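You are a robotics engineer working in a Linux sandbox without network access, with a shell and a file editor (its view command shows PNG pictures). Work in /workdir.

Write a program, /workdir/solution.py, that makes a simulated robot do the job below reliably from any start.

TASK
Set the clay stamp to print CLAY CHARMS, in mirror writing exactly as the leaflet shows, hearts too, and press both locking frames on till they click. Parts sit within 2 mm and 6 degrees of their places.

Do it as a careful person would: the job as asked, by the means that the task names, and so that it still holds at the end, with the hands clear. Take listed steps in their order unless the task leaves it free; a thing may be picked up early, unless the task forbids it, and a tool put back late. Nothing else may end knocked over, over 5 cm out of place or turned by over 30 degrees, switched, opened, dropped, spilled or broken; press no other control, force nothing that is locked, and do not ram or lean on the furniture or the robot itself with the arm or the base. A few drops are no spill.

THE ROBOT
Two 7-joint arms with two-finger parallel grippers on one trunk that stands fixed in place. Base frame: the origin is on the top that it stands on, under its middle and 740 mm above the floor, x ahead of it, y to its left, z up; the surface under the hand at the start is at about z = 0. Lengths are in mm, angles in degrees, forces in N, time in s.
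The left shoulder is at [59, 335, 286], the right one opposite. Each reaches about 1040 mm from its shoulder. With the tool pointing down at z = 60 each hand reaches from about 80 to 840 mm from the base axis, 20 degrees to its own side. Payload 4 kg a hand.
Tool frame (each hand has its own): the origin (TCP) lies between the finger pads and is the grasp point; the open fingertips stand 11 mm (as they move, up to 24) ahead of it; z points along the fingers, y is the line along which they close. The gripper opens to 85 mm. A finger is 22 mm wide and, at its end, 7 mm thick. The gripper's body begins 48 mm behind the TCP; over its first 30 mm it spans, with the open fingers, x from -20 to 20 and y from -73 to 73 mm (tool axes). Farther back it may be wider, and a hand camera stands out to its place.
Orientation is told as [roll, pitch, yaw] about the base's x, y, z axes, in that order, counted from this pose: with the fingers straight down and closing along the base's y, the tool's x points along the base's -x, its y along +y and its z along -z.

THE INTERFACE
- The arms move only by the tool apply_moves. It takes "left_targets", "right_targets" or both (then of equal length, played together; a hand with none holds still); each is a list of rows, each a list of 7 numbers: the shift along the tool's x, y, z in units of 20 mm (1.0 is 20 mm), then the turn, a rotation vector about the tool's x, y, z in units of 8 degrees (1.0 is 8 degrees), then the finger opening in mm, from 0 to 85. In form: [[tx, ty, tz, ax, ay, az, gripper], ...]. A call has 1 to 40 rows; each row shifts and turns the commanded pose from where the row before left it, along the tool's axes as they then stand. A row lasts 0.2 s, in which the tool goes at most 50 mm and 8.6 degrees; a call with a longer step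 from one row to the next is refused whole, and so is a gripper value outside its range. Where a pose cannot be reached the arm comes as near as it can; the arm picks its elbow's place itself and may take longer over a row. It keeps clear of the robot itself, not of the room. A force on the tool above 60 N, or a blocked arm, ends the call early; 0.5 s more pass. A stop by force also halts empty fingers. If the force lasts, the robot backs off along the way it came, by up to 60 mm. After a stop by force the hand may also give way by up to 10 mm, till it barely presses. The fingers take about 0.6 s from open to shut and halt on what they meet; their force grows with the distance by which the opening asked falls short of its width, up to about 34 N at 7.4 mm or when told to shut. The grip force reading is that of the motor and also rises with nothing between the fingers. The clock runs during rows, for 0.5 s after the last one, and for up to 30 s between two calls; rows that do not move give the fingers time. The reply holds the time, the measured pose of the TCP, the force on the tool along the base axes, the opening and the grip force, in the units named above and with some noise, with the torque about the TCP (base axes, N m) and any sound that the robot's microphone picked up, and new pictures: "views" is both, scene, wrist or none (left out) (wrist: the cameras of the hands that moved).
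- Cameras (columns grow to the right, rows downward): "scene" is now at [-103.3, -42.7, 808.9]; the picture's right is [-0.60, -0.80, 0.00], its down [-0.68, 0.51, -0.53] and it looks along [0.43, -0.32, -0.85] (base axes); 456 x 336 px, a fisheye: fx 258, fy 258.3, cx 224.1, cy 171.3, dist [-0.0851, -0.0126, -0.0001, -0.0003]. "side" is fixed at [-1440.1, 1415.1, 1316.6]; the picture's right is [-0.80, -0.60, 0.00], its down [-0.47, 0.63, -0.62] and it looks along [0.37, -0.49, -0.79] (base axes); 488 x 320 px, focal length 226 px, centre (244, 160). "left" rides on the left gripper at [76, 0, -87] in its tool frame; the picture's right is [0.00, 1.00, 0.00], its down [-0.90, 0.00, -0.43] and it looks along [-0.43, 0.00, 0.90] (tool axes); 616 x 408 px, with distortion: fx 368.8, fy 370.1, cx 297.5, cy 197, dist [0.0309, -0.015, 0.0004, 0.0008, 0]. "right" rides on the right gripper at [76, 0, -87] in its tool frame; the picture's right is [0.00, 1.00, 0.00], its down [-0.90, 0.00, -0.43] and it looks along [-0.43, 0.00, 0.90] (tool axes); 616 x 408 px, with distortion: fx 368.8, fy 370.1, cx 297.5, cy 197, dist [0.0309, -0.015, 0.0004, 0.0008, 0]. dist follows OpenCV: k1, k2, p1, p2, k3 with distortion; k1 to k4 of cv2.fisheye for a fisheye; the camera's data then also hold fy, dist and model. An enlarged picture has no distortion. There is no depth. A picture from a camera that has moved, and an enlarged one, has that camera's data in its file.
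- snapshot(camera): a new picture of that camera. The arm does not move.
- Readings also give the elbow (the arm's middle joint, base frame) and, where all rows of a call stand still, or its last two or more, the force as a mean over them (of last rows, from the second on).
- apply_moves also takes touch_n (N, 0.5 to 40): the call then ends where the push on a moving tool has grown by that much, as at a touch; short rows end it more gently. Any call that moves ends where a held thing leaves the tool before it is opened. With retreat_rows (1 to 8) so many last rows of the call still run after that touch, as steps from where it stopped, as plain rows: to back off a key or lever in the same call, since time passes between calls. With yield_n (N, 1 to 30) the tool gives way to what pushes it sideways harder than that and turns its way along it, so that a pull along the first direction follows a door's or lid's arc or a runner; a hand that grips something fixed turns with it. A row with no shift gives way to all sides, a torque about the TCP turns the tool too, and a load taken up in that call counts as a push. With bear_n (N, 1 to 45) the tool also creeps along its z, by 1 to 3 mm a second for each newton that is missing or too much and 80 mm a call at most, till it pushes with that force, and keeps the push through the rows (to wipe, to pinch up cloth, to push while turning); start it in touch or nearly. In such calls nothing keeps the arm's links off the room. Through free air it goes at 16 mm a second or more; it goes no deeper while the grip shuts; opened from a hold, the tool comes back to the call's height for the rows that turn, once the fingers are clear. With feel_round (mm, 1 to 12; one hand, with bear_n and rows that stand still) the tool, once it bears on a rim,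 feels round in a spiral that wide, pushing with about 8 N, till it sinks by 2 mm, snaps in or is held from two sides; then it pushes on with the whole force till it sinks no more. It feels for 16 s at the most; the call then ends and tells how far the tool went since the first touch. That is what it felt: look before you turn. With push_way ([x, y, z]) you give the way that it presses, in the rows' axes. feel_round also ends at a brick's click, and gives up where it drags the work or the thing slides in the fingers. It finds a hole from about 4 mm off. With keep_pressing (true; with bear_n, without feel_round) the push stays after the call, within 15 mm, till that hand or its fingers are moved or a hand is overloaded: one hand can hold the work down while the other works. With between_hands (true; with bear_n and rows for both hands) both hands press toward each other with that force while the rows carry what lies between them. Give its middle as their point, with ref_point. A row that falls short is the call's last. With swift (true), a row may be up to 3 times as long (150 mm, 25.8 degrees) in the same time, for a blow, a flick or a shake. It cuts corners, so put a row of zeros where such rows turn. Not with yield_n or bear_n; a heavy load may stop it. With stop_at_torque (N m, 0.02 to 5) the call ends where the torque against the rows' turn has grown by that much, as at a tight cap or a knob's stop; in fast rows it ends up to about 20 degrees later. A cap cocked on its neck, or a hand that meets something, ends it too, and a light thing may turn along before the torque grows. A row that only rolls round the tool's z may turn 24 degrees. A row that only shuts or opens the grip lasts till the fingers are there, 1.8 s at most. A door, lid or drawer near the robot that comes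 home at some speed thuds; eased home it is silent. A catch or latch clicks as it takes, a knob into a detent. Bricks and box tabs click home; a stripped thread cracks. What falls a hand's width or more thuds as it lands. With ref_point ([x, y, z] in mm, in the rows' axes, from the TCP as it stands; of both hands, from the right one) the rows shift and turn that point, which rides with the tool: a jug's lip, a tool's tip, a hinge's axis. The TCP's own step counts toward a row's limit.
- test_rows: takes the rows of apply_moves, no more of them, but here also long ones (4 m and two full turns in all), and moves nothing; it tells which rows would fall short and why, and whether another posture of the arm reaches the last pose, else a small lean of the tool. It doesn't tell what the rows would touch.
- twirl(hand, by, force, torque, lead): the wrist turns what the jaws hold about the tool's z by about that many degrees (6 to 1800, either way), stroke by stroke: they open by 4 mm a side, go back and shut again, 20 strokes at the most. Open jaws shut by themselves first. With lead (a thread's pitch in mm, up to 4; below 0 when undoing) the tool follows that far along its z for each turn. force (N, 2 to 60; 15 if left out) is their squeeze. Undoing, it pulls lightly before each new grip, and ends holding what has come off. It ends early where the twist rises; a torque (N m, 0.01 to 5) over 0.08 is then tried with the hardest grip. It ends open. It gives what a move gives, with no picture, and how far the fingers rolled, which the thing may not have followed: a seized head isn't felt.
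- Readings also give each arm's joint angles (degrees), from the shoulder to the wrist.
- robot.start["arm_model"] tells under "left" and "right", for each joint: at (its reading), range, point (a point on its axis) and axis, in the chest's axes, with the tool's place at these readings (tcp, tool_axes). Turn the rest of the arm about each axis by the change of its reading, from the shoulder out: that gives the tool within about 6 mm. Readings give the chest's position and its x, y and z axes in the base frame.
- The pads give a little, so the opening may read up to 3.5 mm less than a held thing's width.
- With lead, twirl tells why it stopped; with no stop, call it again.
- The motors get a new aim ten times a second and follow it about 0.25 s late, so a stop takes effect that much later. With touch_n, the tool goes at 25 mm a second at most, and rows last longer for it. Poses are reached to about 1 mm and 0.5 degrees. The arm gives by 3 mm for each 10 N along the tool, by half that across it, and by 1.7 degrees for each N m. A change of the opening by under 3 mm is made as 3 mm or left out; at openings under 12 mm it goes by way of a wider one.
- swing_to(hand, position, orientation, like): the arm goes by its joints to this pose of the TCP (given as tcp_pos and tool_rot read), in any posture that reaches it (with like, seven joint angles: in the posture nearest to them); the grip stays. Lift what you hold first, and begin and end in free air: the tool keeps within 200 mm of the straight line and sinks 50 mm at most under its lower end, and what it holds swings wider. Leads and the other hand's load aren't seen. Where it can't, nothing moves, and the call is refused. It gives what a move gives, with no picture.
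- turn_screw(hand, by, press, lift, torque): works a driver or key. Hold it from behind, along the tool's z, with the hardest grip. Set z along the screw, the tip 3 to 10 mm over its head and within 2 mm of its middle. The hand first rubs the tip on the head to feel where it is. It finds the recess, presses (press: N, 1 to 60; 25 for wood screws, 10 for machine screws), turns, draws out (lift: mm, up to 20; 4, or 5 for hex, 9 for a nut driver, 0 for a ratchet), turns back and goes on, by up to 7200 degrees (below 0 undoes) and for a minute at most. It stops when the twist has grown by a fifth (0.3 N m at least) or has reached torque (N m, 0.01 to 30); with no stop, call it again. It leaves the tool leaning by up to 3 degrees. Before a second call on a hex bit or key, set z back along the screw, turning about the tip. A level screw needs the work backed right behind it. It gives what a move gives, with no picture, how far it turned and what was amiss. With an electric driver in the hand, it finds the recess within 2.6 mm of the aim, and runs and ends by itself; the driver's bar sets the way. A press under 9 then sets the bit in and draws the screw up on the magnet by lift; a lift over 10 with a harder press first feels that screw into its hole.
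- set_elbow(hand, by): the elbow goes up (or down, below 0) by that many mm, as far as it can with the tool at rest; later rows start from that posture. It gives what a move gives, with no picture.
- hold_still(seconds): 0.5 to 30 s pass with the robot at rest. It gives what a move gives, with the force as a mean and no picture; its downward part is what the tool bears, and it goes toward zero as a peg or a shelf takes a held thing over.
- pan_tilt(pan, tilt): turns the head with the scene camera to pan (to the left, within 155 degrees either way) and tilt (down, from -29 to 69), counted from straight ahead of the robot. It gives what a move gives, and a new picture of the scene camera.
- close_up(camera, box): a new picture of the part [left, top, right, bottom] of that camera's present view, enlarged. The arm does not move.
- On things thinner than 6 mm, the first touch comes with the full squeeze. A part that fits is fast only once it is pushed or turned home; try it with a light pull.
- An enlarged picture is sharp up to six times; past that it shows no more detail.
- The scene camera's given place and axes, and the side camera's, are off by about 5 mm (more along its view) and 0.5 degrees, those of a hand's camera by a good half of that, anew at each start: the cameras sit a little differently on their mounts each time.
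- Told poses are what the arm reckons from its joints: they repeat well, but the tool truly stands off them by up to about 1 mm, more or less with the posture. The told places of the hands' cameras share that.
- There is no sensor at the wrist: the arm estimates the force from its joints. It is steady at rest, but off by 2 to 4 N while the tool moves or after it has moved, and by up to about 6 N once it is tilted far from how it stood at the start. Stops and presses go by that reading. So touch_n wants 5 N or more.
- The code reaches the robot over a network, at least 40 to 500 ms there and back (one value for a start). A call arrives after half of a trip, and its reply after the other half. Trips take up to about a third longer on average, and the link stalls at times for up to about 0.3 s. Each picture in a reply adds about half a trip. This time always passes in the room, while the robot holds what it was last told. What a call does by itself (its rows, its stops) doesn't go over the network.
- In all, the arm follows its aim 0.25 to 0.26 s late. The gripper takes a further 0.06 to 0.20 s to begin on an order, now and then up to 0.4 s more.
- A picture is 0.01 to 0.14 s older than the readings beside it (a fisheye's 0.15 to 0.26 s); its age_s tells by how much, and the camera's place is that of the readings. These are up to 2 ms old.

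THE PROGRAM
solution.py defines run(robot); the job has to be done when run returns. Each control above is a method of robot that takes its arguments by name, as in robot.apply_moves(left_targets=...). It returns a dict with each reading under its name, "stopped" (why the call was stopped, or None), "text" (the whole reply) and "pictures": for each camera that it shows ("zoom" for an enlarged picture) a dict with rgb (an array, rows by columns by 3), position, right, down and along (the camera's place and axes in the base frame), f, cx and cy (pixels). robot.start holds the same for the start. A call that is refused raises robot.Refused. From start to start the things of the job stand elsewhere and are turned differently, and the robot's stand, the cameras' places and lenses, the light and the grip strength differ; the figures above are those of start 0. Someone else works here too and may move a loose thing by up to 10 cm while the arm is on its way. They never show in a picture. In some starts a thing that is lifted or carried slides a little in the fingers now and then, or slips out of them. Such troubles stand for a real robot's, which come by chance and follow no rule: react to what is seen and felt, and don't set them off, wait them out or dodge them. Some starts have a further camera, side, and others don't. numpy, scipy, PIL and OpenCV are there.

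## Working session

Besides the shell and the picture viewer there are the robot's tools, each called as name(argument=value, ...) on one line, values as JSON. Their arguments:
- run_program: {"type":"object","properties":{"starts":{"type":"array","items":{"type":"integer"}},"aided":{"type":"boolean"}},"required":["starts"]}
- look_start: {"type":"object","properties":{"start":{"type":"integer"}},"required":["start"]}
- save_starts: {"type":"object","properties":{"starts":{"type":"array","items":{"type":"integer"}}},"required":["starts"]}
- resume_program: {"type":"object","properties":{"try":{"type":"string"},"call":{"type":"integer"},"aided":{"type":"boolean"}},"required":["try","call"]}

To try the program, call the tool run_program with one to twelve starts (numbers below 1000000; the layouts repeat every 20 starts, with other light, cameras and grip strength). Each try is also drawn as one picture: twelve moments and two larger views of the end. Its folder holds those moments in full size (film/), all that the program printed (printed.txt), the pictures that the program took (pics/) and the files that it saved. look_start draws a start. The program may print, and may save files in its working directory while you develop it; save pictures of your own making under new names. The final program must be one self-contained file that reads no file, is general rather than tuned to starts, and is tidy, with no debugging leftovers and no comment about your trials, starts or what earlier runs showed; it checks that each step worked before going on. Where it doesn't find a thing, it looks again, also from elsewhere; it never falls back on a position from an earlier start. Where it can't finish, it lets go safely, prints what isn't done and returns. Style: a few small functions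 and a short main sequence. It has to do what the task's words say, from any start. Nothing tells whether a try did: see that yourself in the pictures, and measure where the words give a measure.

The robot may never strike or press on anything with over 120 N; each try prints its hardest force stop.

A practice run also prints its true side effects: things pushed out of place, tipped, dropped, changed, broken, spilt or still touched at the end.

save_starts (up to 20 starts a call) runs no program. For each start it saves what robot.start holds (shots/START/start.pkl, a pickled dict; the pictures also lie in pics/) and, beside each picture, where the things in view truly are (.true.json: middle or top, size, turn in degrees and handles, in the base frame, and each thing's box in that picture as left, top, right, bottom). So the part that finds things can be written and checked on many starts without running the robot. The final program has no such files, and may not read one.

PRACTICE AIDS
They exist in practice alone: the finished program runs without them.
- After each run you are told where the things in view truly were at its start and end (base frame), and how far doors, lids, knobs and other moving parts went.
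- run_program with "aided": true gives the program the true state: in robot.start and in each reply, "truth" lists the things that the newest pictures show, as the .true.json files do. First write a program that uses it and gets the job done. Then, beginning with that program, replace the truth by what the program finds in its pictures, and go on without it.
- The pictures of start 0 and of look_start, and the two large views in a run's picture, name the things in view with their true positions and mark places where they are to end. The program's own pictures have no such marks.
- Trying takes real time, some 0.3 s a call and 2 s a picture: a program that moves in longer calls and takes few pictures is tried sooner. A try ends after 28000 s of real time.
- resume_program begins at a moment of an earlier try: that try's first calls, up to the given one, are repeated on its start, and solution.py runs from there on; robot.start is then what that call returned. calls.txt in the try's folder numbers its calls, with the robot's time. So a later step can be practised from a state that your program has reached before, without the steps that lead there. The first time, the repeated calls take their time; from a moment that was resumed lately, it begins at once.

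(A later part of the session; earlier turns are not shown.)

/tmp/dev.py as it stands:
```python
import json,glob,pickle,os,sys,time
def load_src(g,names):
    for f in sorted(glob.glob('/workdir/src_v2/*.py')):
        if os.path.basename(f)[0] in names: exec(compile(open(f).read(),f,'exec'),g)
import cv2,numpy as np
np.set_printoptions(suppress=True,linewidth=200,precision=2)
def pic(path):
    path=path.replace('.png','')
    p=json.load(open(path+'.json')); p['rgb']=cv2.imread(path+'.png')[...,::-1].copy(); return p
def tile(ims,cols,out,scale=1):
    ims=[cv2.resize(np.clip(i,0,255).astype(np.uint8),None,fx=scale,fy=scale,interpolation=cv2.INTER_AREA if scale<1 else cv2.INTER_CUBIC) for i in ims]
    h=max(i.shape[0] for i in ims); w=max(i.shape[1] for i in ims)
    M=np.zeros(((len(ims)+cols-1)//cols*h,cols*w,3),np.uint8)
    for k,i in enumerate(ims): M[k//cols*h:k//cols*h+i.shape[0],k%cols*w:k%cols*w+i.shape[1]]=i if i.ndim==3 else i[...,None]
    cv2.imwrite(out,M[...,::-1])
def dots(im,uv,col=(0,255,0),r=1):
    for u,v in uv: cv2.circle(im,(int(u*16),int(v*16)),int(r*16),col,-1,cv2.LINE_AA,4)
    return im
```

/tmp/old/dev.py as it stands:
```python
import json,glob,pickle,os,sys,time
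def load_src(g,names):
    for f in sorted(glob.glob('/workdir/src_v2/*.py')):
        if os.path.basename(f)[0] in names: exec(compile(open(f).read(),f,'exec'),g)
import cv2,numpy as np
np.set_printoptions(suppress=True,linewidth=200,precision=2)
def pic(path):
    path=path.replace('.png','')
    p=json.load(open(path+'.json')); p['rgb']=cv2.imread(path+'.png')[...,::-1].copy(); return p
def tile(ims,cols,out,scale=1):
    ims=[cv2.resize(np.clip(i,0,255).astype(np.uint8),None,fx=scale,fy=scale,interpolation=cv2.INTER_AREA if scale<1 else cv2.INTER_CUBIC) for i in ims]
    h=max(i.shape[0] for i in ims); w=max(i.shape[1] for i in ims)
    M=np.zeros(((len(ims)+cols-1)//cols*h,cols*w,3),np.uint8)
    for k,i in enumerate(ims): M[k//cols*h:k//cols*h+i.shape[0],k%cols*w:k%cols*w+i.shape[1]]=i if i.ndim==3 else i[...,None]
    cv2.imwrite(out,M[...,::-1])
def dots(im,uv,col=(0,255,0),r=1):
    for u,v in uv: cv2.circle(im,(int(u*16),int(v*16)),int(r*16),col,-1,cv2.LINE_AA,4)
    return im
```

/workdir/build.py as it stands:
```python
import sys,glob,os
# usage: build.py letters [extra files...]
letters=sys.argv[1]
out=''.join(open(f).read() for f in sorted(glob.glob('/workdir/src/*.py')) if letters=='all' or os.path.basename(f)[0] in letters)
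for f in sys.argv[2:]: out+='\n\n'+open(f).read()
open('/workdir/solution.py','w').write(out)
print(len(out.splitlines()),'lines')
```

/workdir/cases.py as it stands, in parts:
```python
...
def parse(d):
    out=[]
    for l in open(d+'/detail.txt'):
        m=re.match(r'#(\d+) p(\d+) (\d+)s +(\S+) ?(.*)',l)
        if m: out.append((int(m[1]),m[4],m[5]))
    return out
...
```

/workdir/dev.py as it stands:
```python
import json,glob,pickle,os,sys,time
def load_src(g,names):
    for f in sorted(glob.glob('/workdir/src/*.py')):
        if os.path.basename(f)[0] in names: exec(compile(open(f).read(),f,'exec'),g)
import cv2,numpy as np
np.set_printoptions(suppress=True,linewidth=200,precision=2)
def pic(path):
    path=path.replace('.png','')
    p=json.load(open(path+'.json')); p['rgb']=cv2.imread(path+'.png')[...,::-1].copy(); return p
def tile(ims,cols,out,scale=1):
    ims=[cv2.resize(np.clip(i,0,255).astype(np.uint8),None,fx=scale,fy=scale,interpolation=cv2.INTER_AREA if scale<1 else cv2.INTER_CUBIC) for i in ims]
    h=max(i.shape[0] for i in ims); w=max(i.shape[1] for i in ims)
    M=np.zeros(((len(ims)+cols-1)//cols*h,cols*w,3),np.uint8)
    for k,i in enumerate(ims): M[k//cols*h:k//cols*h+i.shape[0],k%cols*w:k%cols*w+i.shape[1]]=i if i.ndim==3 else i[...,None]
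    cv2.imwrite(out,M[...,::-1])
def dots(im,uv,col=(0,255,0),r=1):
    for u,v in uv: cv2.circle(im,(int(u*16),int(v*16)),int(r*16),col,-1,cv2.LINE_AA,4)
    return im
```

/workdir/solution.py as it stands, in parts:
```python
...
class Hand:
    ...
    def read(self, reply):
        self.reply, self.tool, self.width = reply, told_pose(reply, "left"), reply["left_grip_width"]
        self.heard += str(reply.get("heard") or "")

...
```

```bash
cd /workdir && for s in 198 218 238 258; do echo == $s; grep -A3 'plan_stamp (0, 1) Y direct=False' runs/032_start$s/detail.txt | cut -c1-150 | sed -n 3,9p; echo -- ; grep -B6 'TROUBLE.*\(left the tool\|slipped\)' runs/032_start$s/detail.txt | grep 'plan_\|take\|TROUBLE' | cut -c1-130; done; grep -B3 -A5 'grip missed' runs/032_start194/detail.txt | cut -c1-250
```

```text
== 198
#102 p43 292s plan_stamp (0, 1) Y direct=False cost 2.7 open 39 lean 40 -> (665.0 180.0 0.0 h-30.0 t0.0)
#106 p43 303s take True width 26.2 force [-0.6, 2.0, -4.4]
#111 p43 315s lower True off [ 0.7 -0.  -0.   0.  -0.   0.1] force [-0.5, 1.7, 1.1]
#114 p43 319s plan_stamp (0, 1) Y direct=True cost 0.7 open 31 lean 0 -> (577.8 -55.9 16.9 h174.5 t0.0)
--
#50 p29 87s plan_stamp (0, 0) * direct=False cost 0.2 open 32 lean 10 -> (650.0 180.0 0.0 h-90.0 t0.0)
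#54 p31 188s plan_stamp (0, 0) * direct=False cost 0.1 open 32 lean 10 -> (650.0 180.0 0.0 h-90.0 t0.0)
#58 p31 196s take True width 20.1 force [-0.5, 1.2, -2.1]
#60 p31 200s TROUBLE in set_down stopped in row 10 (left hand): the held thing left the tool; the commanded pose is now the measur
#426 p121 963s plan_stamp (1, 4) H direct=False cost 0.6 open 31 lean 20 -> (665.0 180.0 0.0 h180.0 t0.0)
#430 p123 969s plan_stamp (1, 4) H direct=False cost 0.6 open 31 lean 20 -> (665.0 180.0 0.0 h180.0 t0.0)
#434 p123 977s take True width 19.4 force [-1.2, 0.2, -2.2]
#437 p123 983s TROUBLE in set_down stopped in row 7 (left hand): the held thing left the tool; the commanded pose is now the measu
#593 p183 1341s plan_frame 1 (519.7 69.0 9.0 h-0.0 t0.7) direct=True cost 0.2 open 44 lean 1 -> (548.2 -1.9 26.8 h-5.6 t0.0)
#597 p183 1352s take True width 31.9 force [0.0, -1.1, -1.2]
#598 p183 1353s TROUBLE in look_at_plate stopped in row 4 (left hand): the held thing left the tool; the commanded pose is now the
== 218
#96 p35 254s plan_stamp (0, 1) Y direct=False cost 2.7 open 40 lean 40 -> (665.0 180.0 0.0 h-90.0 t0.0)
#100 p35 266s take True width 27.7 force [-2.4, 1.9, -0.7]
#107 p35 284s lower True off [ 0.7 -0.   0.1  0.  -0.  -0.1] force [-1.3, 1.1, 3.2]
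#110 p35 289s plan_stamp (0, 1) Y direct=True cost 0.4 open 31 lean 0 -> (578.2 -56.3 17.0 h175.0 t0.0)
--
#153 p45 369s plan_stamp (0, 3) L direct=True cost 0.5 open 31 lean 0 -> (531.0 -51.6 16.8 h174.8 t0.0)
#158 p47 377s plan_stamp (0, 3) L direct=True cost 0.5 open 31 lean 0 -> (531.0 -51.6 16.8 h174.8 t0.0)
#162 p47 385s take True width 18.6 force [-1.2, 0.5, -1.4]
#164 p47 389s TROUBLE in look_at_plate stopped in row 5 (left hand): the held thing left the tool; the commanded pose is now the m
== 238
#86 p33 196s plan_stamp (0, 1) Y direct=False cost 2.7 open 36 lean 40 -> (665.0 180.0 0.0 h-60.0 t0.0)
#90 p33 206s take True width 20.3 force [-0.7, 1.2, -0.6]
#96 p33 219s lower True off [ 1.2  0.   0.8  0.4 -0.1  0. ] force [0.9, -0.2, 2.1]
#99 p33 222s plan_stamp (0, 1) Y direct=True cost 0.5 open 31 lean 0 -> (576.2 -54.3 16.8 h174.6 t0.0)
--
== 258
#89 p34 227s plan_stamp (0, 1) Y direct=False cost 2.7 open 40 lean 40 -> (665.0 180.0 0.0 h-90.0 t0.0)
#93 p34 237s take True width 27.7 force [2.1, -2.8, -0.1]
#99 p34 253s lower True off [ 1.3  0.  -0.3 -0.1 -0.1 -0.2] force [1.3, -0.5, 4.3]
#102 p34 257s plan_stamp (0, 1) Y direct=True cost 0.5 open 31 lean 0 -> (578.9 -55.3 16.9 h174.9 t0.0)
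--
#172 p49 380s plan_stamp (0, 4) C direct=True cost 0.9 open 26 lean 0 -> (509.7 -48.6 16.9 h174.8 t0.0)
#177 p51 387s plan_stamp (0, 4) C direct=True cost 0.8 open 26 lean 0 -> (509.7 -48.6 16.9 h174.8 t0.0)
#181 p51 395s take True width 19.1 force [1.0, -0.6, -0.2]
#182 p51 397s TROUBLE in look_at_plate stopped in row 4 (left hand): the held thing left the tool; the commanded pose is now the m
#366 p90 776s plan_stamp (1, 3) A direct=False cost 0.3 open 32 lean 10 -> (440.0 -125.0 9.0 h-150.0 t0.0)
#372 p92 785s plan_stamp (1, 3) A direct=False cost 0.2 open 32 lean 10 -> (440.0 -125.0 9.0 h-150.0 t0.0)
#376 p92 793s take True width 20.2 force [1.6, -1.8, 0.3]
#381 p92 801s TROUBLE in lower the load slipped out
#66 p27 154s plan_stamp (0, 1) Y direct=False cost 1.6 open 32 lean 40 -> (350.0 -80.0 9.0 h150.0 t0.0)
#73 p29 169s examine 2 ('Y', '(793.8 -154.7 9.0 h-158.0 t0.0)') q0.87
#73 p29 169s plan_stamp (0, 1) Y direct=False cost 1.4 open 32 lean 40 -> (350.0 -80.0 9.0 h150.0 t0.0)
#77 p29 178s TROUBLE in take the grip missed
#88 p33 194s fit_plate [-1.2  1.1  0.1 -0.1] q0.78
#91 p34 207s examine 1 ('Y', '(843.9 -76.2 9.0 h-160.4 t0.0)') q0.84
#91 p34 207s survey plate (496.5 -50.1 9.1 h-169.4 t0.0) stamps T(251,-100) C(211,-12) S(143,-17) L(161,-93) None(387,137) C(362,-10) R(435,117) A(640,-125) M(603,69) A(688,-55) H(840,60) E(691,-100) Y(844,-76) frames ['(470.7 69.3 9.1 h0.0 t0.3)', '
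#91 p34 207s plan_stamp (0, 1) Y direct=False cost 2.1 open 40 lean 30 -> (660.0 180.0 0.0 h180.0 t0.0)
#96 p36 214s examine 2 ('Y', '(843.2 -75.7 9.0 h-160.0 t0.0)') q0.85
```

```bash
cd /workdir && python build.py all && cp solution.py final_v1.py && awk 'length>120' solution.py; python - <<'E'
import ast,re,collections
src=open('/workdir/solution.py').read(); tree=ast.parse(src)
loads=collections.Counter(n.id for n in ast.walk(tree) if isinstance(n,ast.Name) and isinstance(n.ctx,ast.Load))
attrs=collections.Counter(n.attr for n in ast.walk(tree) if isinstance(n,ast.Attribute) and isinstance(n.ctx,ast.Load))
for n in ast.walk(tree):
    if isinstance(n,(ast.FunctionDef,ast.ClassDef)) and not loads[n.name] and not attrs[n.name] and n.name not in('run','__init__'): print('unused def',n.name)
    if isinstance(n,ast.Name) and isinstance(n.ctx,ast.Store) and not loads[n.id] and n.id!='_': print('unused name',n.id)
    if isinstance(n,ast.Attribute) and isinstance(n.ctx,ast.Store) and not attrs[n.attr]: print('unused attr',n.attr)
    if isinstance(n,ast.FunctionDef):
        used={m.id for m in ast.walk(n) if isinstance(m,ast.Name) and isinstance(m.ctx,ast.Load)}
        for a in n.args.args:
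            if a.arg not in used and a.arg!='self': print('unused arg',n.name,a.arg)
        for m in ast.walk(n):
            if isinstance(m,ast.Name) and isinstance(m.ctx,ast.Store) and m.id not in used and m.id!='_': print('unused local',n.name,m.id)
print('longest',sorted(((n.end_lineno-n.lineno+1,n.name) for n in ast.walk(tree) if isinstance(n,ast.FunctionDef)),reverse=True)[:5])
print(re.findall(r'.*(?:open\(|pickle|truth|import time|print\().*',src))
print([l for l in src.split('\n') if l.lstrip().startswith('#') and '-----' not in l])
E
```

```text
1462 lines
longest [(28, 'fit'), (27, 'calibrate'), (26, 'survey'), (25, 'best_plan'), (24, 'set_stamp')]
['        print(f"Interrupted: {trouble}")', '        print(f"Not done: the stamp {LAYOUT[row][column]} in row {row + 1}, pocket {column + 1}")', '        print(f"Not done: the frame of row {row + 1}")']
['# The leaflet\'s view from above, upper row first, from left to right; "*" is a heart.', "# The mirrored letters as strokes of 2.5 mm, and the heart's outline.", '# Warmth (log of red over blue) beside that of the grey table.', '# Holds on a frame: the y and z of the fingertips, the roll of the tool, the width between the pads,', "# and how far from the frame's middle they may lie.", "# Where the hand's camera surveys from: its x, and how far the tool leans outward."]
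```

run_program(starts=[300,301,302,303,304,305,306,307,308,309])

```text
start 300: the program ran to its end; ended at 926 s after 525 calls; force stops 0; side effects: none; picture: runs/033_start300/film.png
truly, at the start (base frame, mm): steel stamp plate middle [470.0, -40.0, 22.0], turned -180.0 degrees; heart stamp middle [694.0, 41.0, 23.0], turned -82.0 degrees; letter c stamp middle [290.0, 147.0, 10.0], turned 149.0 degrees; letter l stamp middle [122.0, -9.0, 23.0], turned 156.0 degrees; letter a stamp middle [605.0, 52.0, 23.0], turned 2.0 degrees; letter y stamp middle [747.0, -132.0, 23.0], turned -66.0 degrees; heart stamp middle [365.0, 119.0, 23.0], turned -111.0 degrees; letter c stamp middle [201.0, -92.0, 23.0], turned 50.0 degrees; letter h stamp middle [839.0, 18.0, 23.0], turned -67.0 degrees; letter a stamp middle [646.0, -122.0, 23.0], turned -77.0 degrees; letter r stamp middle [168.0, 21.0, 23.0], turned 29.0 degrees; letter m stamp middle [683.0, -3.0, 23.0], turned 125.0 degrees; letter s stamp middle [183.0, 65.0, 23.0], turned -50.0 degrees; locking frame middle [470.0, -145.0, 14.0], turned -180.0 degrees; locking frame middle [491.0, 60.0, 14.0], turned -10.0 degrees; stamp ware board middle [470.0, -30.0, 5.0], turned -180.0 degrees
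truly, at the end (base frame, mm): steel stamp plate middle [471.0, -41.0, 22.0], turned 180.0 degrees; heart stamp middle [413.0, -67.0, 31.0], turned 180.0 degrees; letter c stamp middle [412.0, -14.0, 31.0], turned 180.0 degrees; letter a stamp middle [483.0, -67.0, 31.0], turned 180.0 degrees; letter y stamp middle [506.0, -67.0, 31.0], turned -179.0 degrees; heart stamp middle [530.0, -67.0, 31.0], turned 180.0 degrees; letter h stamp middle [436.0, -14.0, 31.0], turned 0.0 degrees; letter a stamp middle [459.0, -14.0, 31.0], turned 180.0 degrees; letter r stamp middle [483.0, -15.0, 31.0], turned 180.0 degrees; letter m stamp middle [506.0, -15.0, 31.0], turned 180.0 degrees; locking frame middle [471.0, -67.0, 32.0], turned -180.0 degrees; locking frame middle [471.0, -15.0, 32.0], turned 0.0 degrees; stamp ware board middle [470.0, -30.0, 5.0], turned -180.0 degrees; letter e stamp middle [690.0, -100.0, 23.0], turned 171.0 degrees; letter t stamp middle [250.0, -100.0, 23.0], turned -6.0 degrees
Interrupted: stopped in row 5 (left hand): the held thing left the tool; the commanded pose is now the measured one

start 301: the program ran to its end; ended at 778 s after 473 calls; force stops 0; side effects: none; picture: runs/033_start301/film.png
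truly, at the start (base frame, mm): steel stamp plate middle [471.0, -43.0, 22.0], turned -180.0 degrees; heart stamp middle [692.0, 4.0, 23.0], turned 23.0 degrees; letter c stamp middle [350.0, 79.0, 23.0], turned -133.0 degrees; letter l stamp middle [293.0, 133.0, 18.0], turned -21.0 degrees; letter a stamp middle [658.0, -44.0, 23.0], turned 36.0 degrees; letter y stamp middle [739.0, -31.0, 23.0], turned -160.0 degrees; heart stamp middle [145.0, 53.0, 23.0], turned 145.0 degrees; letter c stamp middle [212.0, -147.0, 23.0], turned 115.0 degrees; letter h stamp middle [749.0, 18.0, 23.0], turned -159.0 degrees; letter a stamp middle [595.0, -92.0, 23.0], turned -36.0 degrees; letter r stamp middle [262.0, 74.0, 23.0], turned 92.0 degrees; letter m stamp middle [590.0, -23.0, 23.0], turned -9.0 degrees; letter s stamp middle [280.0, -163.0, 23.0], turned 111.0 degrees; locking frame middle [437.0, -177.0, 14.0], turned 165.0 degrees; locking frame middle [470.0, 67.0, 14.0], turned -180.0 degrees; letter t stamp middle [251.0, -104.0, 23.0], turned -6.0 degrees
truly, at the end (base frame, mm): steel stamp plate middle [471.0, -43.0, 22.0], turned -180.0 degrees; heart stamp middle [530.0, -69.0, 31.0], turned -180.0 degrees; letter c stamp middle [436.0, -70.0, 31.0], turned -180.0 degrees; letter a stamp middle [460.0, -17.0, 31.0], turned -180.0 degrees; letter y stamp middle [507.0, -69.0, 31.0], turned -180.0 degrees; letter c stamp middle [412.0, -18.0, 31.0], turned -180.0 degrees; letter h stamp middle [436.0, -17.0, 31.0], turned -179.0 degrees; letter a stamp middle [483.0, -69.0, 31.0], turned 180.0 degrees; letter r stamp middle [483.0, -17.0, 31.0], turned -180.0 degrees; letter m stamp middle [506.0, -17.0, 31.0], turned -180.0 degrees; locking frame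 middle [471.0, -69.0, 32.0], turned -180.0 degrees; locking frame middle [471.0, -17.0, 32.0], turned -179.0 degrees; stamp ware board middle [471.0, -33.0, 5.0], turned -180.0 degrees; letter t stamp middle [251.0, -104.0, 23.0], turned -6.0 degrees

start 302: the program ran to its end; ended at 868 s after 461 calls; force stops 0; side effects: none; picture: runs/033_start302/film.png
truly, at the start (base frame, mm): steel stamp plate middle [470.0, -40.0, 22.0], turned -180.0 degrees; heart stamp middle [661.0, -7.0, 23.0], turned -103.0 degrees; letter c stamp middle [135.0, -46.0, 23.0], turned -8.0 degrees; letter l stamp middle [294.0, -179.0, 23.0], turned 29.0 degrees; letter a stamp middle [598.0, -5.0, 23.0], turned 151.0 degrees; letter y stamp middle [744.0, -149.0, 23.0], turned 167.0 degrees; heart stamp middle [270.0, 83.0, 23.0], turned -94.0 degrees; letter c stamp middle [230.0, -38.0, 23.0], turned 145.0 degrees; letter h stamp middle [805.0, 16.0, 23.0], turned -18.0 degrees; letter a stamp middle [639.0, -60.0, 23.0], turned 16.0 degrees; letter r stamp middle [186.0, -145.0, 23.0], turned 18.0 degrees; letter m stamp middle [586.0, -53.0, 23.0], turned 77.0 degrees; letter s stamp middle [401.0, -123.0, 23.0], turned -79.0 degrees; locking frame middle [535.0, -184.0, 13.0], turned 158.0 degrees; locking frame middle [470.0, 70.0, 14.0], turned -180.0 degrees; stamp ware board middle [470.0, -30.0, 5.0], turned -180.0 degrees
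truly, at the end (base frame, mm): steel stamp plate middle [471.0, -42.0, 22.0], turned -180.0 degrees; heart stamp middle [530.0, -68.0, 31.0], turned -180.0 degrees; letter c stamp middle [412.0, -16.0, 31.0], turned -180.0 degrees; letter a stamp middle [483.0, -68.0, 31.0], turned -180.0 degrees; letter h stamp middle [436.0, -16.0, 31.0], turned 0.0 degrees; letter a stamp middle [460.0, -16.0, 31.0], turned -180.0 degrees; letter r stamp middle [483.0, -16.0, 31.0], turned -179.0 degrees; letter m stamp middle [506.0, -16.0, 31.0], turned -180.0 degrees; letter s stamp middle [530.0, -16.0, 31.0], turned 0.0 degrees; locking frame middle [471.0, -68.0, 32.0], turned -180.0 degrees; locking frame middle [471.0, -16.0, 32.0], turned -180.0 degrees; stamp ware board middle [470.0, -31.0, 5.0], turned -180.0 degrees; letter t stamp middle [250.0, -101.0, 23.0], turned -6.0 degrees

start 303: the program ran to its end; ended at 850 s after 483 calls; force stops 0; side effects: none; picture: runs/033_start303/film.png
truly, at the start (base frame, mm): steel stamp plate middle [520.0, -40.0, 22.0], turned -180.0 degrees; heart stamp middle [734.0, 18.0, 23.0], turned 167.0 degrees; letter c stamp middle [241.0, -74.0, 23.0], turned 136.0 degrees; letter l stamp middle [200.0, 22.0, 23.0], turned -52.0 degrees; letter a stamp middle [638.0, -7.0, 23.0], turned -67.0 degrees; letter y stamp middle [659.0, -164.0, 23.0], turned -80.0 degrees; heart stamp middle [339.0, -89.0, 23.0], turned 148.0 degrees; letter c stamp middle [160.0, 73.0, 23.0], turned 39.0 degrees; letter h stamp middle [894.0, 37.0, 23.0], turned 87.0 degrees; letter a stamp middle [695.0, -88.0, 23.0], turned 75.0 degrees; letter r stamp middle [350.0, -37.0, 23.0], turned 75.0 degrees; letter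 m stamp middle [712.0, 61.0, 23.0], turned 38.0 degrees; letter s stamp middle [465.0, 119.0, 23.0], turned -25.0 degrees; locking frame middle [462.0, -155.0, 14.0], turned 8.0 degrees; locking frame middle [520.0, 70.0, 14.0], turned -180.0 degrees; stamp ware board middle [520.0, -30.0, 5.0], turned -180.0 degrees
truly, at the end (base frame, mm): steel stamp plate middle [521.0, -41.0, 22.0], turned -180.0 degrees; heart stamp middle [463.0, -67.0, 31.0], turned -180.0 degrees; letter a stamp middle [533.0, -67.0, 31.0], turned -180.0 degrees; letter y stamp middle [557.0, -66.0, 31.0], turned -180.0 degrees; heart stamp middle [580.0, -66.0, 31.0], turned -180.0 degrees; letter c stamp middle [463.0, -15.0, 31.0], turned -180.0 degrees; letter h stamp middle [486.0, -15.0, 31.0], turned -180.0 degrees; letter a stamp middle [510.0, -15.0, 31.0], turned -180.0 degrees; letter r stamp middle [533.0, -15.0, 31.0], turned -180.0 degrees; letter m stamp middle [556.0, -14.0, 31.0], turned -180.0 degrees; letter s stamp middle [580.0, -14.0, 31.0], turned 0.0 degrees; locking frame middle [521.0, -67.0, 32.0], turned 0.0 degrees; locking frame middle [521.0, -15.0, 32.0], turned -180.0 degrees; stamp ware board middle [520.0, -30.0, 5.0], turned -180.0 degrees; letter t stamp middle [301.0, -100.0, 23.0], turned -6.0 degrees

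start 304: the program ran to its end; ended at 827 s after 461 calls; force stops 0; side effects: none; picture: runs/033_start304/film.png
truly, at the start (base frame, mm): steel stamp plate middle [470.0, -40.0, 22.0], turned 180.0 degrees; heart stamp middle [690.0, 22.0, 23.0], turned -164.0 degrees; letter c stamp middle [300.0, -95.0, 23.0], turned 38.0 degrees; letter l stamp middle [128.0, 75.0, 23.0], turned -122.0 degrees; letter y stamp middle [773.0, -171.0, 23.0], turned 4.0 degrees; heart stamp middle [170.0, -105.0, 23.0], turned -134.0 degrees; letter c stamp middle [129.0, -35.0, 23.0], turned -138.0 degrees; letter h stamp middle [772.0, 51.0, 23.0], turned -160.0 degrees; letter a stamp middle [616.0, -75.0, 23.0], turned 0.0 degrees; letter r stamp middle [308.0, 81.0, 23.0], turned -144.0 degrees; letter m stamp middle [652.0, 9.0, 23.0], turned -174.0 degrees; letter s stamp middle [330.0, 31.0, 23.0], turned -147.0 degrees; locking frame middle [475.0, -189.0, 13.0], turned 156.0 degrees; locking frame middle [470.0, 70.0, 14.0], turned -180.0 degrees; stamp ware board middle [470.0, -30.0, 5.0], turned 180.0 degrees; letter e stamp middle [690.0, -100.0, 23.0], turned 171.0 degrees
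truly, at the end (base frame, mm): steel stamp plate middle [471.0, -40.0, 22.0], turned -180.0 degrees; heart stamp middle [529.0, -67.0, 31.0], turned -179.0 degrees; letter a stamp middle [459.0, -15.0, 31.0], turned 180.0 degrees; letter c stamp middle [412.0, -15.0, 31.0], turned 180.0 degrees; letter h stamp middle [436.0, -14.0, 31.0], turned 180.0 degrees; letter a stamp middle [483.0, -66.0, 31.0], turned -180.0 degrees; letter r stamp middle [482.0, -14.0, 31.0], turned -180.0 degrees; letter m stamp middle [506.0, -14.0, 31.0], turned -180.0 degrees; letter s stamp middle [529.0, -14.0, 31.0], turned 180.0 degrees; locking frame middle [471.0, -66.0, 32.0], turned 180.0 degrees; locking frame middle [471.0, -14.0, 32.0], turned 180.0 degrees; stamp ware board middle [470.0, -30.0, 5.0], turned -180.0 degrees; letter t stamp middle [250.0, -100.0, 23.0], turned -6.0 degrees

start 305: the program ran to its end; ended at 775 s after 464 calls; force stops 0; side effects: none; picture: runs/033_start305/film.png
truly, at the start (base frame, mm): steel stamp plate middle [473.0, -36.0, 22.0], turned -179.0 degrees; heart stamp middle [678.0, 15.0, 23.0], turned 124.0 degrees; letter c stamp middle [297.0, -157.0, 23.0], turned 60.0 degrees; letter l stamp middle [184.0, 42.0, 23.0], turned -104.0 degrees; letter a stamp middle [623.0, -2.0, 23.0], turned 105.0 degrees; letter y stamp middle [811.0, -89.0, 23.0], turned 45.0 degrees; heart stamp middle [188.0, -27.0, 23.0], turned 148.0 degrees; letter h stamp middle [814.0, 50.0, 23.0], turned 27.0 degrees; letter a stamp middle [660.0, -44.0, 23.0], turned -38.0 degrees; letter r stamp middle [451.0, 122.0, 23.0], turned -128.0 degrees; letter m stamp middle [676.0, 74.0, 23.0], turned 140.0 degrees; letter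 s stamp middle [279.0, 116.0, 23.0], turned 22.0 degrees; locking frame middle [440.0, -185.0, 13.0], turned 53.0 degrees; locking frame middle [471.0, 74.0, 14.0], turned -179.0 degrees; stamp ware board middle [473.0, -26.0, 5.0], turned -179.0 degrees; letter t stamp middle [255.0, -101.0, 23.0], turned -5.0 degrees
truly, at the end (base frame, mm): steel stamp plate middle [474.0, -37.0, 22.0], turned -179.0 degrees; letter a stamp middle [486.0, -63.0, 31.0], turned -179.0 degrees; letter c stamp middle [414.0, -13.0, 31.0], turned -179.0 degrees; letter h stamp middle [438.0, -12.0, 31.0], turned 2.0 degrees; letter a stamp middle [462.0, -12.0, 31.0], turned -179.0 degrees; letter r stamp middle [485.0, -11.0, 31.0], turned -179.0 degrees; letter m stamp middle [508.0, -10.0, 31.0], turned -179.0 degrees; locking frame middle [474.0, -63.0, 32.0], turned 1.0 degrees; locking frame middle [473.0, -11.0, 32.0], turned -179.0 degrees; stamp ware board middle [473.0, -26.0, 5.0], turned -179.0 degrees; letter e stamp middle [695.0, -92.0, 23.0], turned 172.0 degrees; letter t stamp middle [255.0, -101.0, 23.0], turned -5.0 degrees

start 306: the program ran to its end; ended at 746 s after 440 calls; force stops 0; side effects: none; picture: runs/033_start306/film.png
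truly, at the start (base frame, mm): steel stamp plate middle [470.0, -40.0, 22.0], turned -180.0 degrees; heart stamp middle [668.0, -1.0, 23.0], turned -174.0 degrees; letter c stamp middle [314.0, -112.0, 23.0], turned 13.0 degrees; letter l stamp middle [200.0, -133.0, 23.0], turned -65.0 degrees; letter a stamp middle [594.0, 29.0, 23.0], turned -28.0 degrees; heart stamp middle [274.0, -51.0, 23.0], turned -78.0 degrees; letter c stamp middle [349.0, 54.0, 23.0], turned 136.0 degrees; letter h stamp middle [755.0, 40.0, 23.0], turned -180.0 degrees; letter a stamp middle [593.0, -95.0, 23.0], turned 66.0 degrees; letter r stamp middle [171.0, -75.0, 23.0], turned 69.0 degrees; letter m stamp middle [678.0, 69.0, 23.0], turned -50.0 degrees; letter s stamp middle [353.0, -133.0, 23.0], turned -16.0 degrees; locking frame middle [470.0, -145.0, 14.0], turned -180.0 degrees; locking frame middle [470.0, 70.0, 14.0], turned -180.0 degrees; stamp ware board middle [470.0, -30.0, 5.0], turned -180.0 degrees; clay stamp leaflet middle [819.0, -300.0, 133.0], turned 180.0 degrees
truly, at the end (base frame, mm): steel stamp plate middle [471.0, -40.0, 22.0], turned -180.0 degrees; heart stamp middle [412.0, -66.0, 31.0], turned 180.0 degrees; letter c stamp middle [412.0, -14.0, 31.0], turned -180.0 degrees; letter a stamp middle [459.0, -14.0, 31.0], turned 180.0 degrees; letter c stamp middle [436.0, -66.0, 31.0], turned -180.0 degrees; letter h stamp middle [435.0, -14.0, 31.0], turned 180.0 degrees; letter a stamp middle [482.0, -66.0, 31.0], turned -180.0 degrees; letter r stamp middle [482.0, -14.0, 31.0], turned 180.0 degrees; letter m stamp middle [506.0, -14.0, 31.0], turned -180.0 degrees; letter s stamp middle [529.0, -14.0, 31.0], turned 0.0 degrees; locking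 frame middle [471.0, -66.0, 32.0], turned -180.0 degrees; locking frame middle [471.0, -14.0, 32.0], turned -180.0 degrees; stamp ware board middle [470.0, -30.0, 5.0], turned -180.0 degrees; letter t stamp middle [250.0, -100.0, 23.0], turned -6.0 degrees

start 307: the program ran to its end; ended at 986 s after 485 calls; force stops 0; side effects: none; picture: runs/033_start307/film.png
truly, at the start (base frame, mm): steel stamp plate middle [470.0, -40.0, 22.0], turned -180.0 degrees; heart stamp middle [611.0, -45.0, 23.0], turned -32.0 degrees; letter c stamp middle [358.0, 135.0, 18.0], turned -166.0 degrees; letter l stamp middle [351.0, -44.0, 23.0], turned -165.0 degrees; letter a stamp middle [691.0, 36.0, 23.0], turned -164.0 degrees; letter y stamp middle [626.0, -171.0, 23.0], turned -57.0 degrees; heart stamp middle [141.0, -85.0, 23.0], turned -113.0 degrees; letter c stamp middle [192.0, -38.0, 23.0], turned -65.0 degrees; letter h stamp middle [790.0, 31.0, 23.0], turned 60.0 degrees; letter a stamp middle [652.0, -66.0, 23.0], turned 18.0 degrees; letter r stamp middle [261.0, 42.0, 23.0], turned 157.0 degrees; letter m stamp middle [690.0, -12.0, 23.0], turned -132.0 degrees; letter s stamp middle [241.0, -43.0, 23.0], turned -39.0 degrees; locking frame middle [470.0, -145.0, 14.0], turned -180.0 degrees; locking frame middle [470.0, 70.0, 14.0], turned -180.0 degrees; stamp ware board middle [470.0, -30.0, 5.0], turned -180.0 degrees
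truly, at the end (base frame, mm): steel stamp plate middle [470.0, -41.0, 22.0], turned 180.0 degrees; heart stamp middle [529.0, -67.0, 31.0], turned 179.0 degrees; letter c stamp middle [412.0, -15.0, 31.0], turned 180.0 degrees; letter l stamp middle [459.0, -67.0, 31.0], turned 180.0 degrees; letter a stamp middle [459.0, -15.0, 31.0], turned 180.0 degrees; letter y stamp middle [506.0, -67.0, 31.0], turned -179.0 degrees; letter h stamp middle [435.0, -15.0, 31.0], turned 0.0 degrees; letter r stamp middle [482.0, -15.0, 31.0], turned 180.0 degrees; letter m stamp middle [506.0, -15.0, 31.0], turned 180.0 degrees; locking frame middle [470.0, -67.0, 32.0], turned 180.0 degrees; locking frame middle [471.0, -15.0, 32.0], turned 180.0 degrees; stamp ware board middle [470.0, -30.0, 5.0], turned -180.0 degrees; letter t stamp middle [250.0, -100.0, 23.0], turned -6.0 degrees
Interrupted: stopped in row 4 (left hand): the held thing left the tool; the commanded pose is now the measured one

start 308: the program ran to its end; ended at 922 s after 459 calls; force stops 0; side effects: none; picture: runs/033_start308/film.png
truly, at the start (base frame, mm): steel stamp plate middle [468.0, -27.0, 22.0], turned -6.0 degrees; heart stamp middle [686.0, 72.0, 23.0], turned -19.0 degrees; letter c stamp middle [133.0, -17.0, 23.0], turned -173.0 degrees; letter l stamp middle [242.0, -43.0, 23.0], turned -132.0 degrees; letter a stamp middle [581.0, -122.0, 23.0], turned -102.0 degrees; letter y stamp middle [798.0, -47.0, 23.0], turned -151.0 degrees; heart stamp middle [318.0, 56.0, 23.0], turned -134.0 degrees; letter c stamp middle [341.0, -126.0, 23.0], turned 124.0 degrees; letter h stamp middle [791.0, 92.0, 23.0], turned 18.0 degrees; letter a stamp middle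 [625.0, -100.0, 23.0], turned -173.0 degrees; letter m stamp middle [665.0, -19.0, 23.0], turned 124.0 degrees; locking frame middle [535.0, -168.0, 14.0], turned -178.0 degrees; locking frame middle [470.0, 70.0, 14.0], turned -180.0 degrees; letter e stamp middle [690.0, -100.0, 23.0], turned 171.0 degrees; clay stamp leaflet middle [850.0, -302.0, 133.0], turned 179.0 degrees; stamp ware board middle [470.0, -30.0, 5.0], turned -180.0 degrees
truly, at the end (base frame, mm): steel stamp plate middle [468.0, -27.0, 22.0], turned -7.0 degrees; heart stamp middle [407.0, -46.0, 31.0], turned 173.0 degrees; letter c stamp middle [413.0, 5.0, 31.0], turned 174.0 degrees; letter a stamp middle [477.0, -55.0, 31.0], turned 173.0 degrees; letter y stamp middle [500.0, -57.0, 31.0], turned 173.0 degrees; heart stamp middle [524.0, -60.0, 31.0], turned 173.0 degrees; letter c stamp middle [430.0, -49.0, 31.0], turned 174.0 degrees; letter h stamp middle [436.0, 3.0, 31.0], turned -6.0 degrees; letter a stamp middle [459.0, 0.0, 31.0], turned 174.0 degrees; letter r stamp middle [483.0, -3.0, 31.0], turned 174.0 degrees; letter m stamp middle [506.0, -5.0, 31.0], turned 174.0 degrees; locking frame middle [465.0, -53.0, 32.0], turned 173.0 degrees; locking frame middle [471.0, -1.0, 32.0], turned 173.0 degrees; stamp ware board middle [470.0, -30.0, 5.0], turned -180.0 degrees; letter e stamp middle [690.0, -100.0, 23.0], turned 171.0 degrees
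Interrupted: a stamp is not where it was

start 309: the program ran to its end; ended at 1008 s after 509 calls; force stops 0; side effects: none; picture: runs/033_start309/film.png
truly, at the start (base frame, mm): steel stamp plate middle [470.0, -40.0, 22.0], turned -180.0 degrees; heart stamp middle [632.0, -128.0, 23.0], turned -33.0 degrees; letter c stamp middle [144.0, -48.0, 23.0], turned 104.0 degrees; letter l stamp middle [254.0, -168.0, 23.0], turned -19.0 degrees; letter a stamp middle [693.0, 44.0, 23.0], turned 17.0 degrees; letter y stamp middle [730.0, -126.0, 23.0], turned 152.0 degrees; heart stamp middle [304.0, -94.0, 23.0], turned 146.0 degrees; letter c stamp middle [238.0, 81.0, 23.0], turned 48.0 degrees; letter h stamp middle [796.0, 25.0, 23.0], turned 61.0 degrees; letter a stamp middle [588.0, -4.0, 23.0], turned -4.0 degrees; letter r stamp middle [334.0, 108.0, 23.0], turned -119.0 degrees; letter m stamp middle [636.0, 73.0, 23.0], turned 116.0 degrees; letter s stamp middle [92.0, 45.0, 23.0], turned 127.0 degrees; locking frame middle [429.0, -138.0, 14.0], turned 0.0 degrees; locking frame middle [470.0, 70.0, 14.0], turned -180.0 degrees; stamp ware board middle [470.0, -30.0, 5.0], turned -180.0 degrees
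truly, at the end (base frame, mm): steel stamp plate middle [471.0, -41.0, 22.0], turned 180.0 degrees; heart stamp middle [412.0, -67.0, 31.0], turned -180.0 degrees; letter c stamp middle [412.0, -15.0, 31.0], turned -180.0 degrees; letter a stamp middle [459.0, -15.0, 31.0], turned 180.0 degrees; letter h stamp middle [435.0, -15.0, 31.0], turned 0.0 degrees; letter a stamp middle [482.0, -67.0, 31.0], turned -180.0 degrees; letter r stamp middle [483.0, -15.0, 31.0], turned -180.0 degrees; letter m stamp middle [506.0, -15.0, 31.0], turned 180.0 degrees; locking frame middle [471.0, -67.0, 32.0], turned 0.0 degrees; locking frame middle [471.0, -15.0, 32.0], turned -180.0 degrees; stamp ware board middle [470.0, -30.0, 5.0], turned -180.0 degrees; letter t stamp middle [250.0, -100.0, 23.0], turned -6.0 degrees
Interrupted: stopped in row 5 (left hand): the held thing left the tool; the commanded pose is now the measured one
```

```bash
cd /workdir && cat ends.py; python ends.py 033 && cp o.png ends033.png; cmp solution.py final_v1.py && echo same
```

```text
# usage: ends.py NNN -> o.png with the last whole-view picture of each run
from dev import *
ims=[]
for d in sorted(glob.glob('runs/%s_start*'%sys.argv[1])):
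    files=sorted(glob.glob(d+'/pics/*_zoom.json'),key=lambda f:int(os.path.basename(f).split('_')[0]))
    fs=[json.load(open(f))['f'] for f in files[-30:]]
    f=[f for f,x in zip(files[-30:],fs) if x<min(fs)*1.05][-1]
    im=cv2.imread(f.replace('.json','.png'))[...,::-1]; h,w=im.shape[:2]
    im=cv2.resize(im[int(h*.08):int(h*.8),int(w*.12):int(w*.88)],(480,300),interpolation=cv2.INTER_AREA).copy()
    cv2.putText(im,d.split('start')[1],(5,22),0,0.8,(255,0,0),2); ims.append(im)
tile(ims,3,'o.png')
same
```

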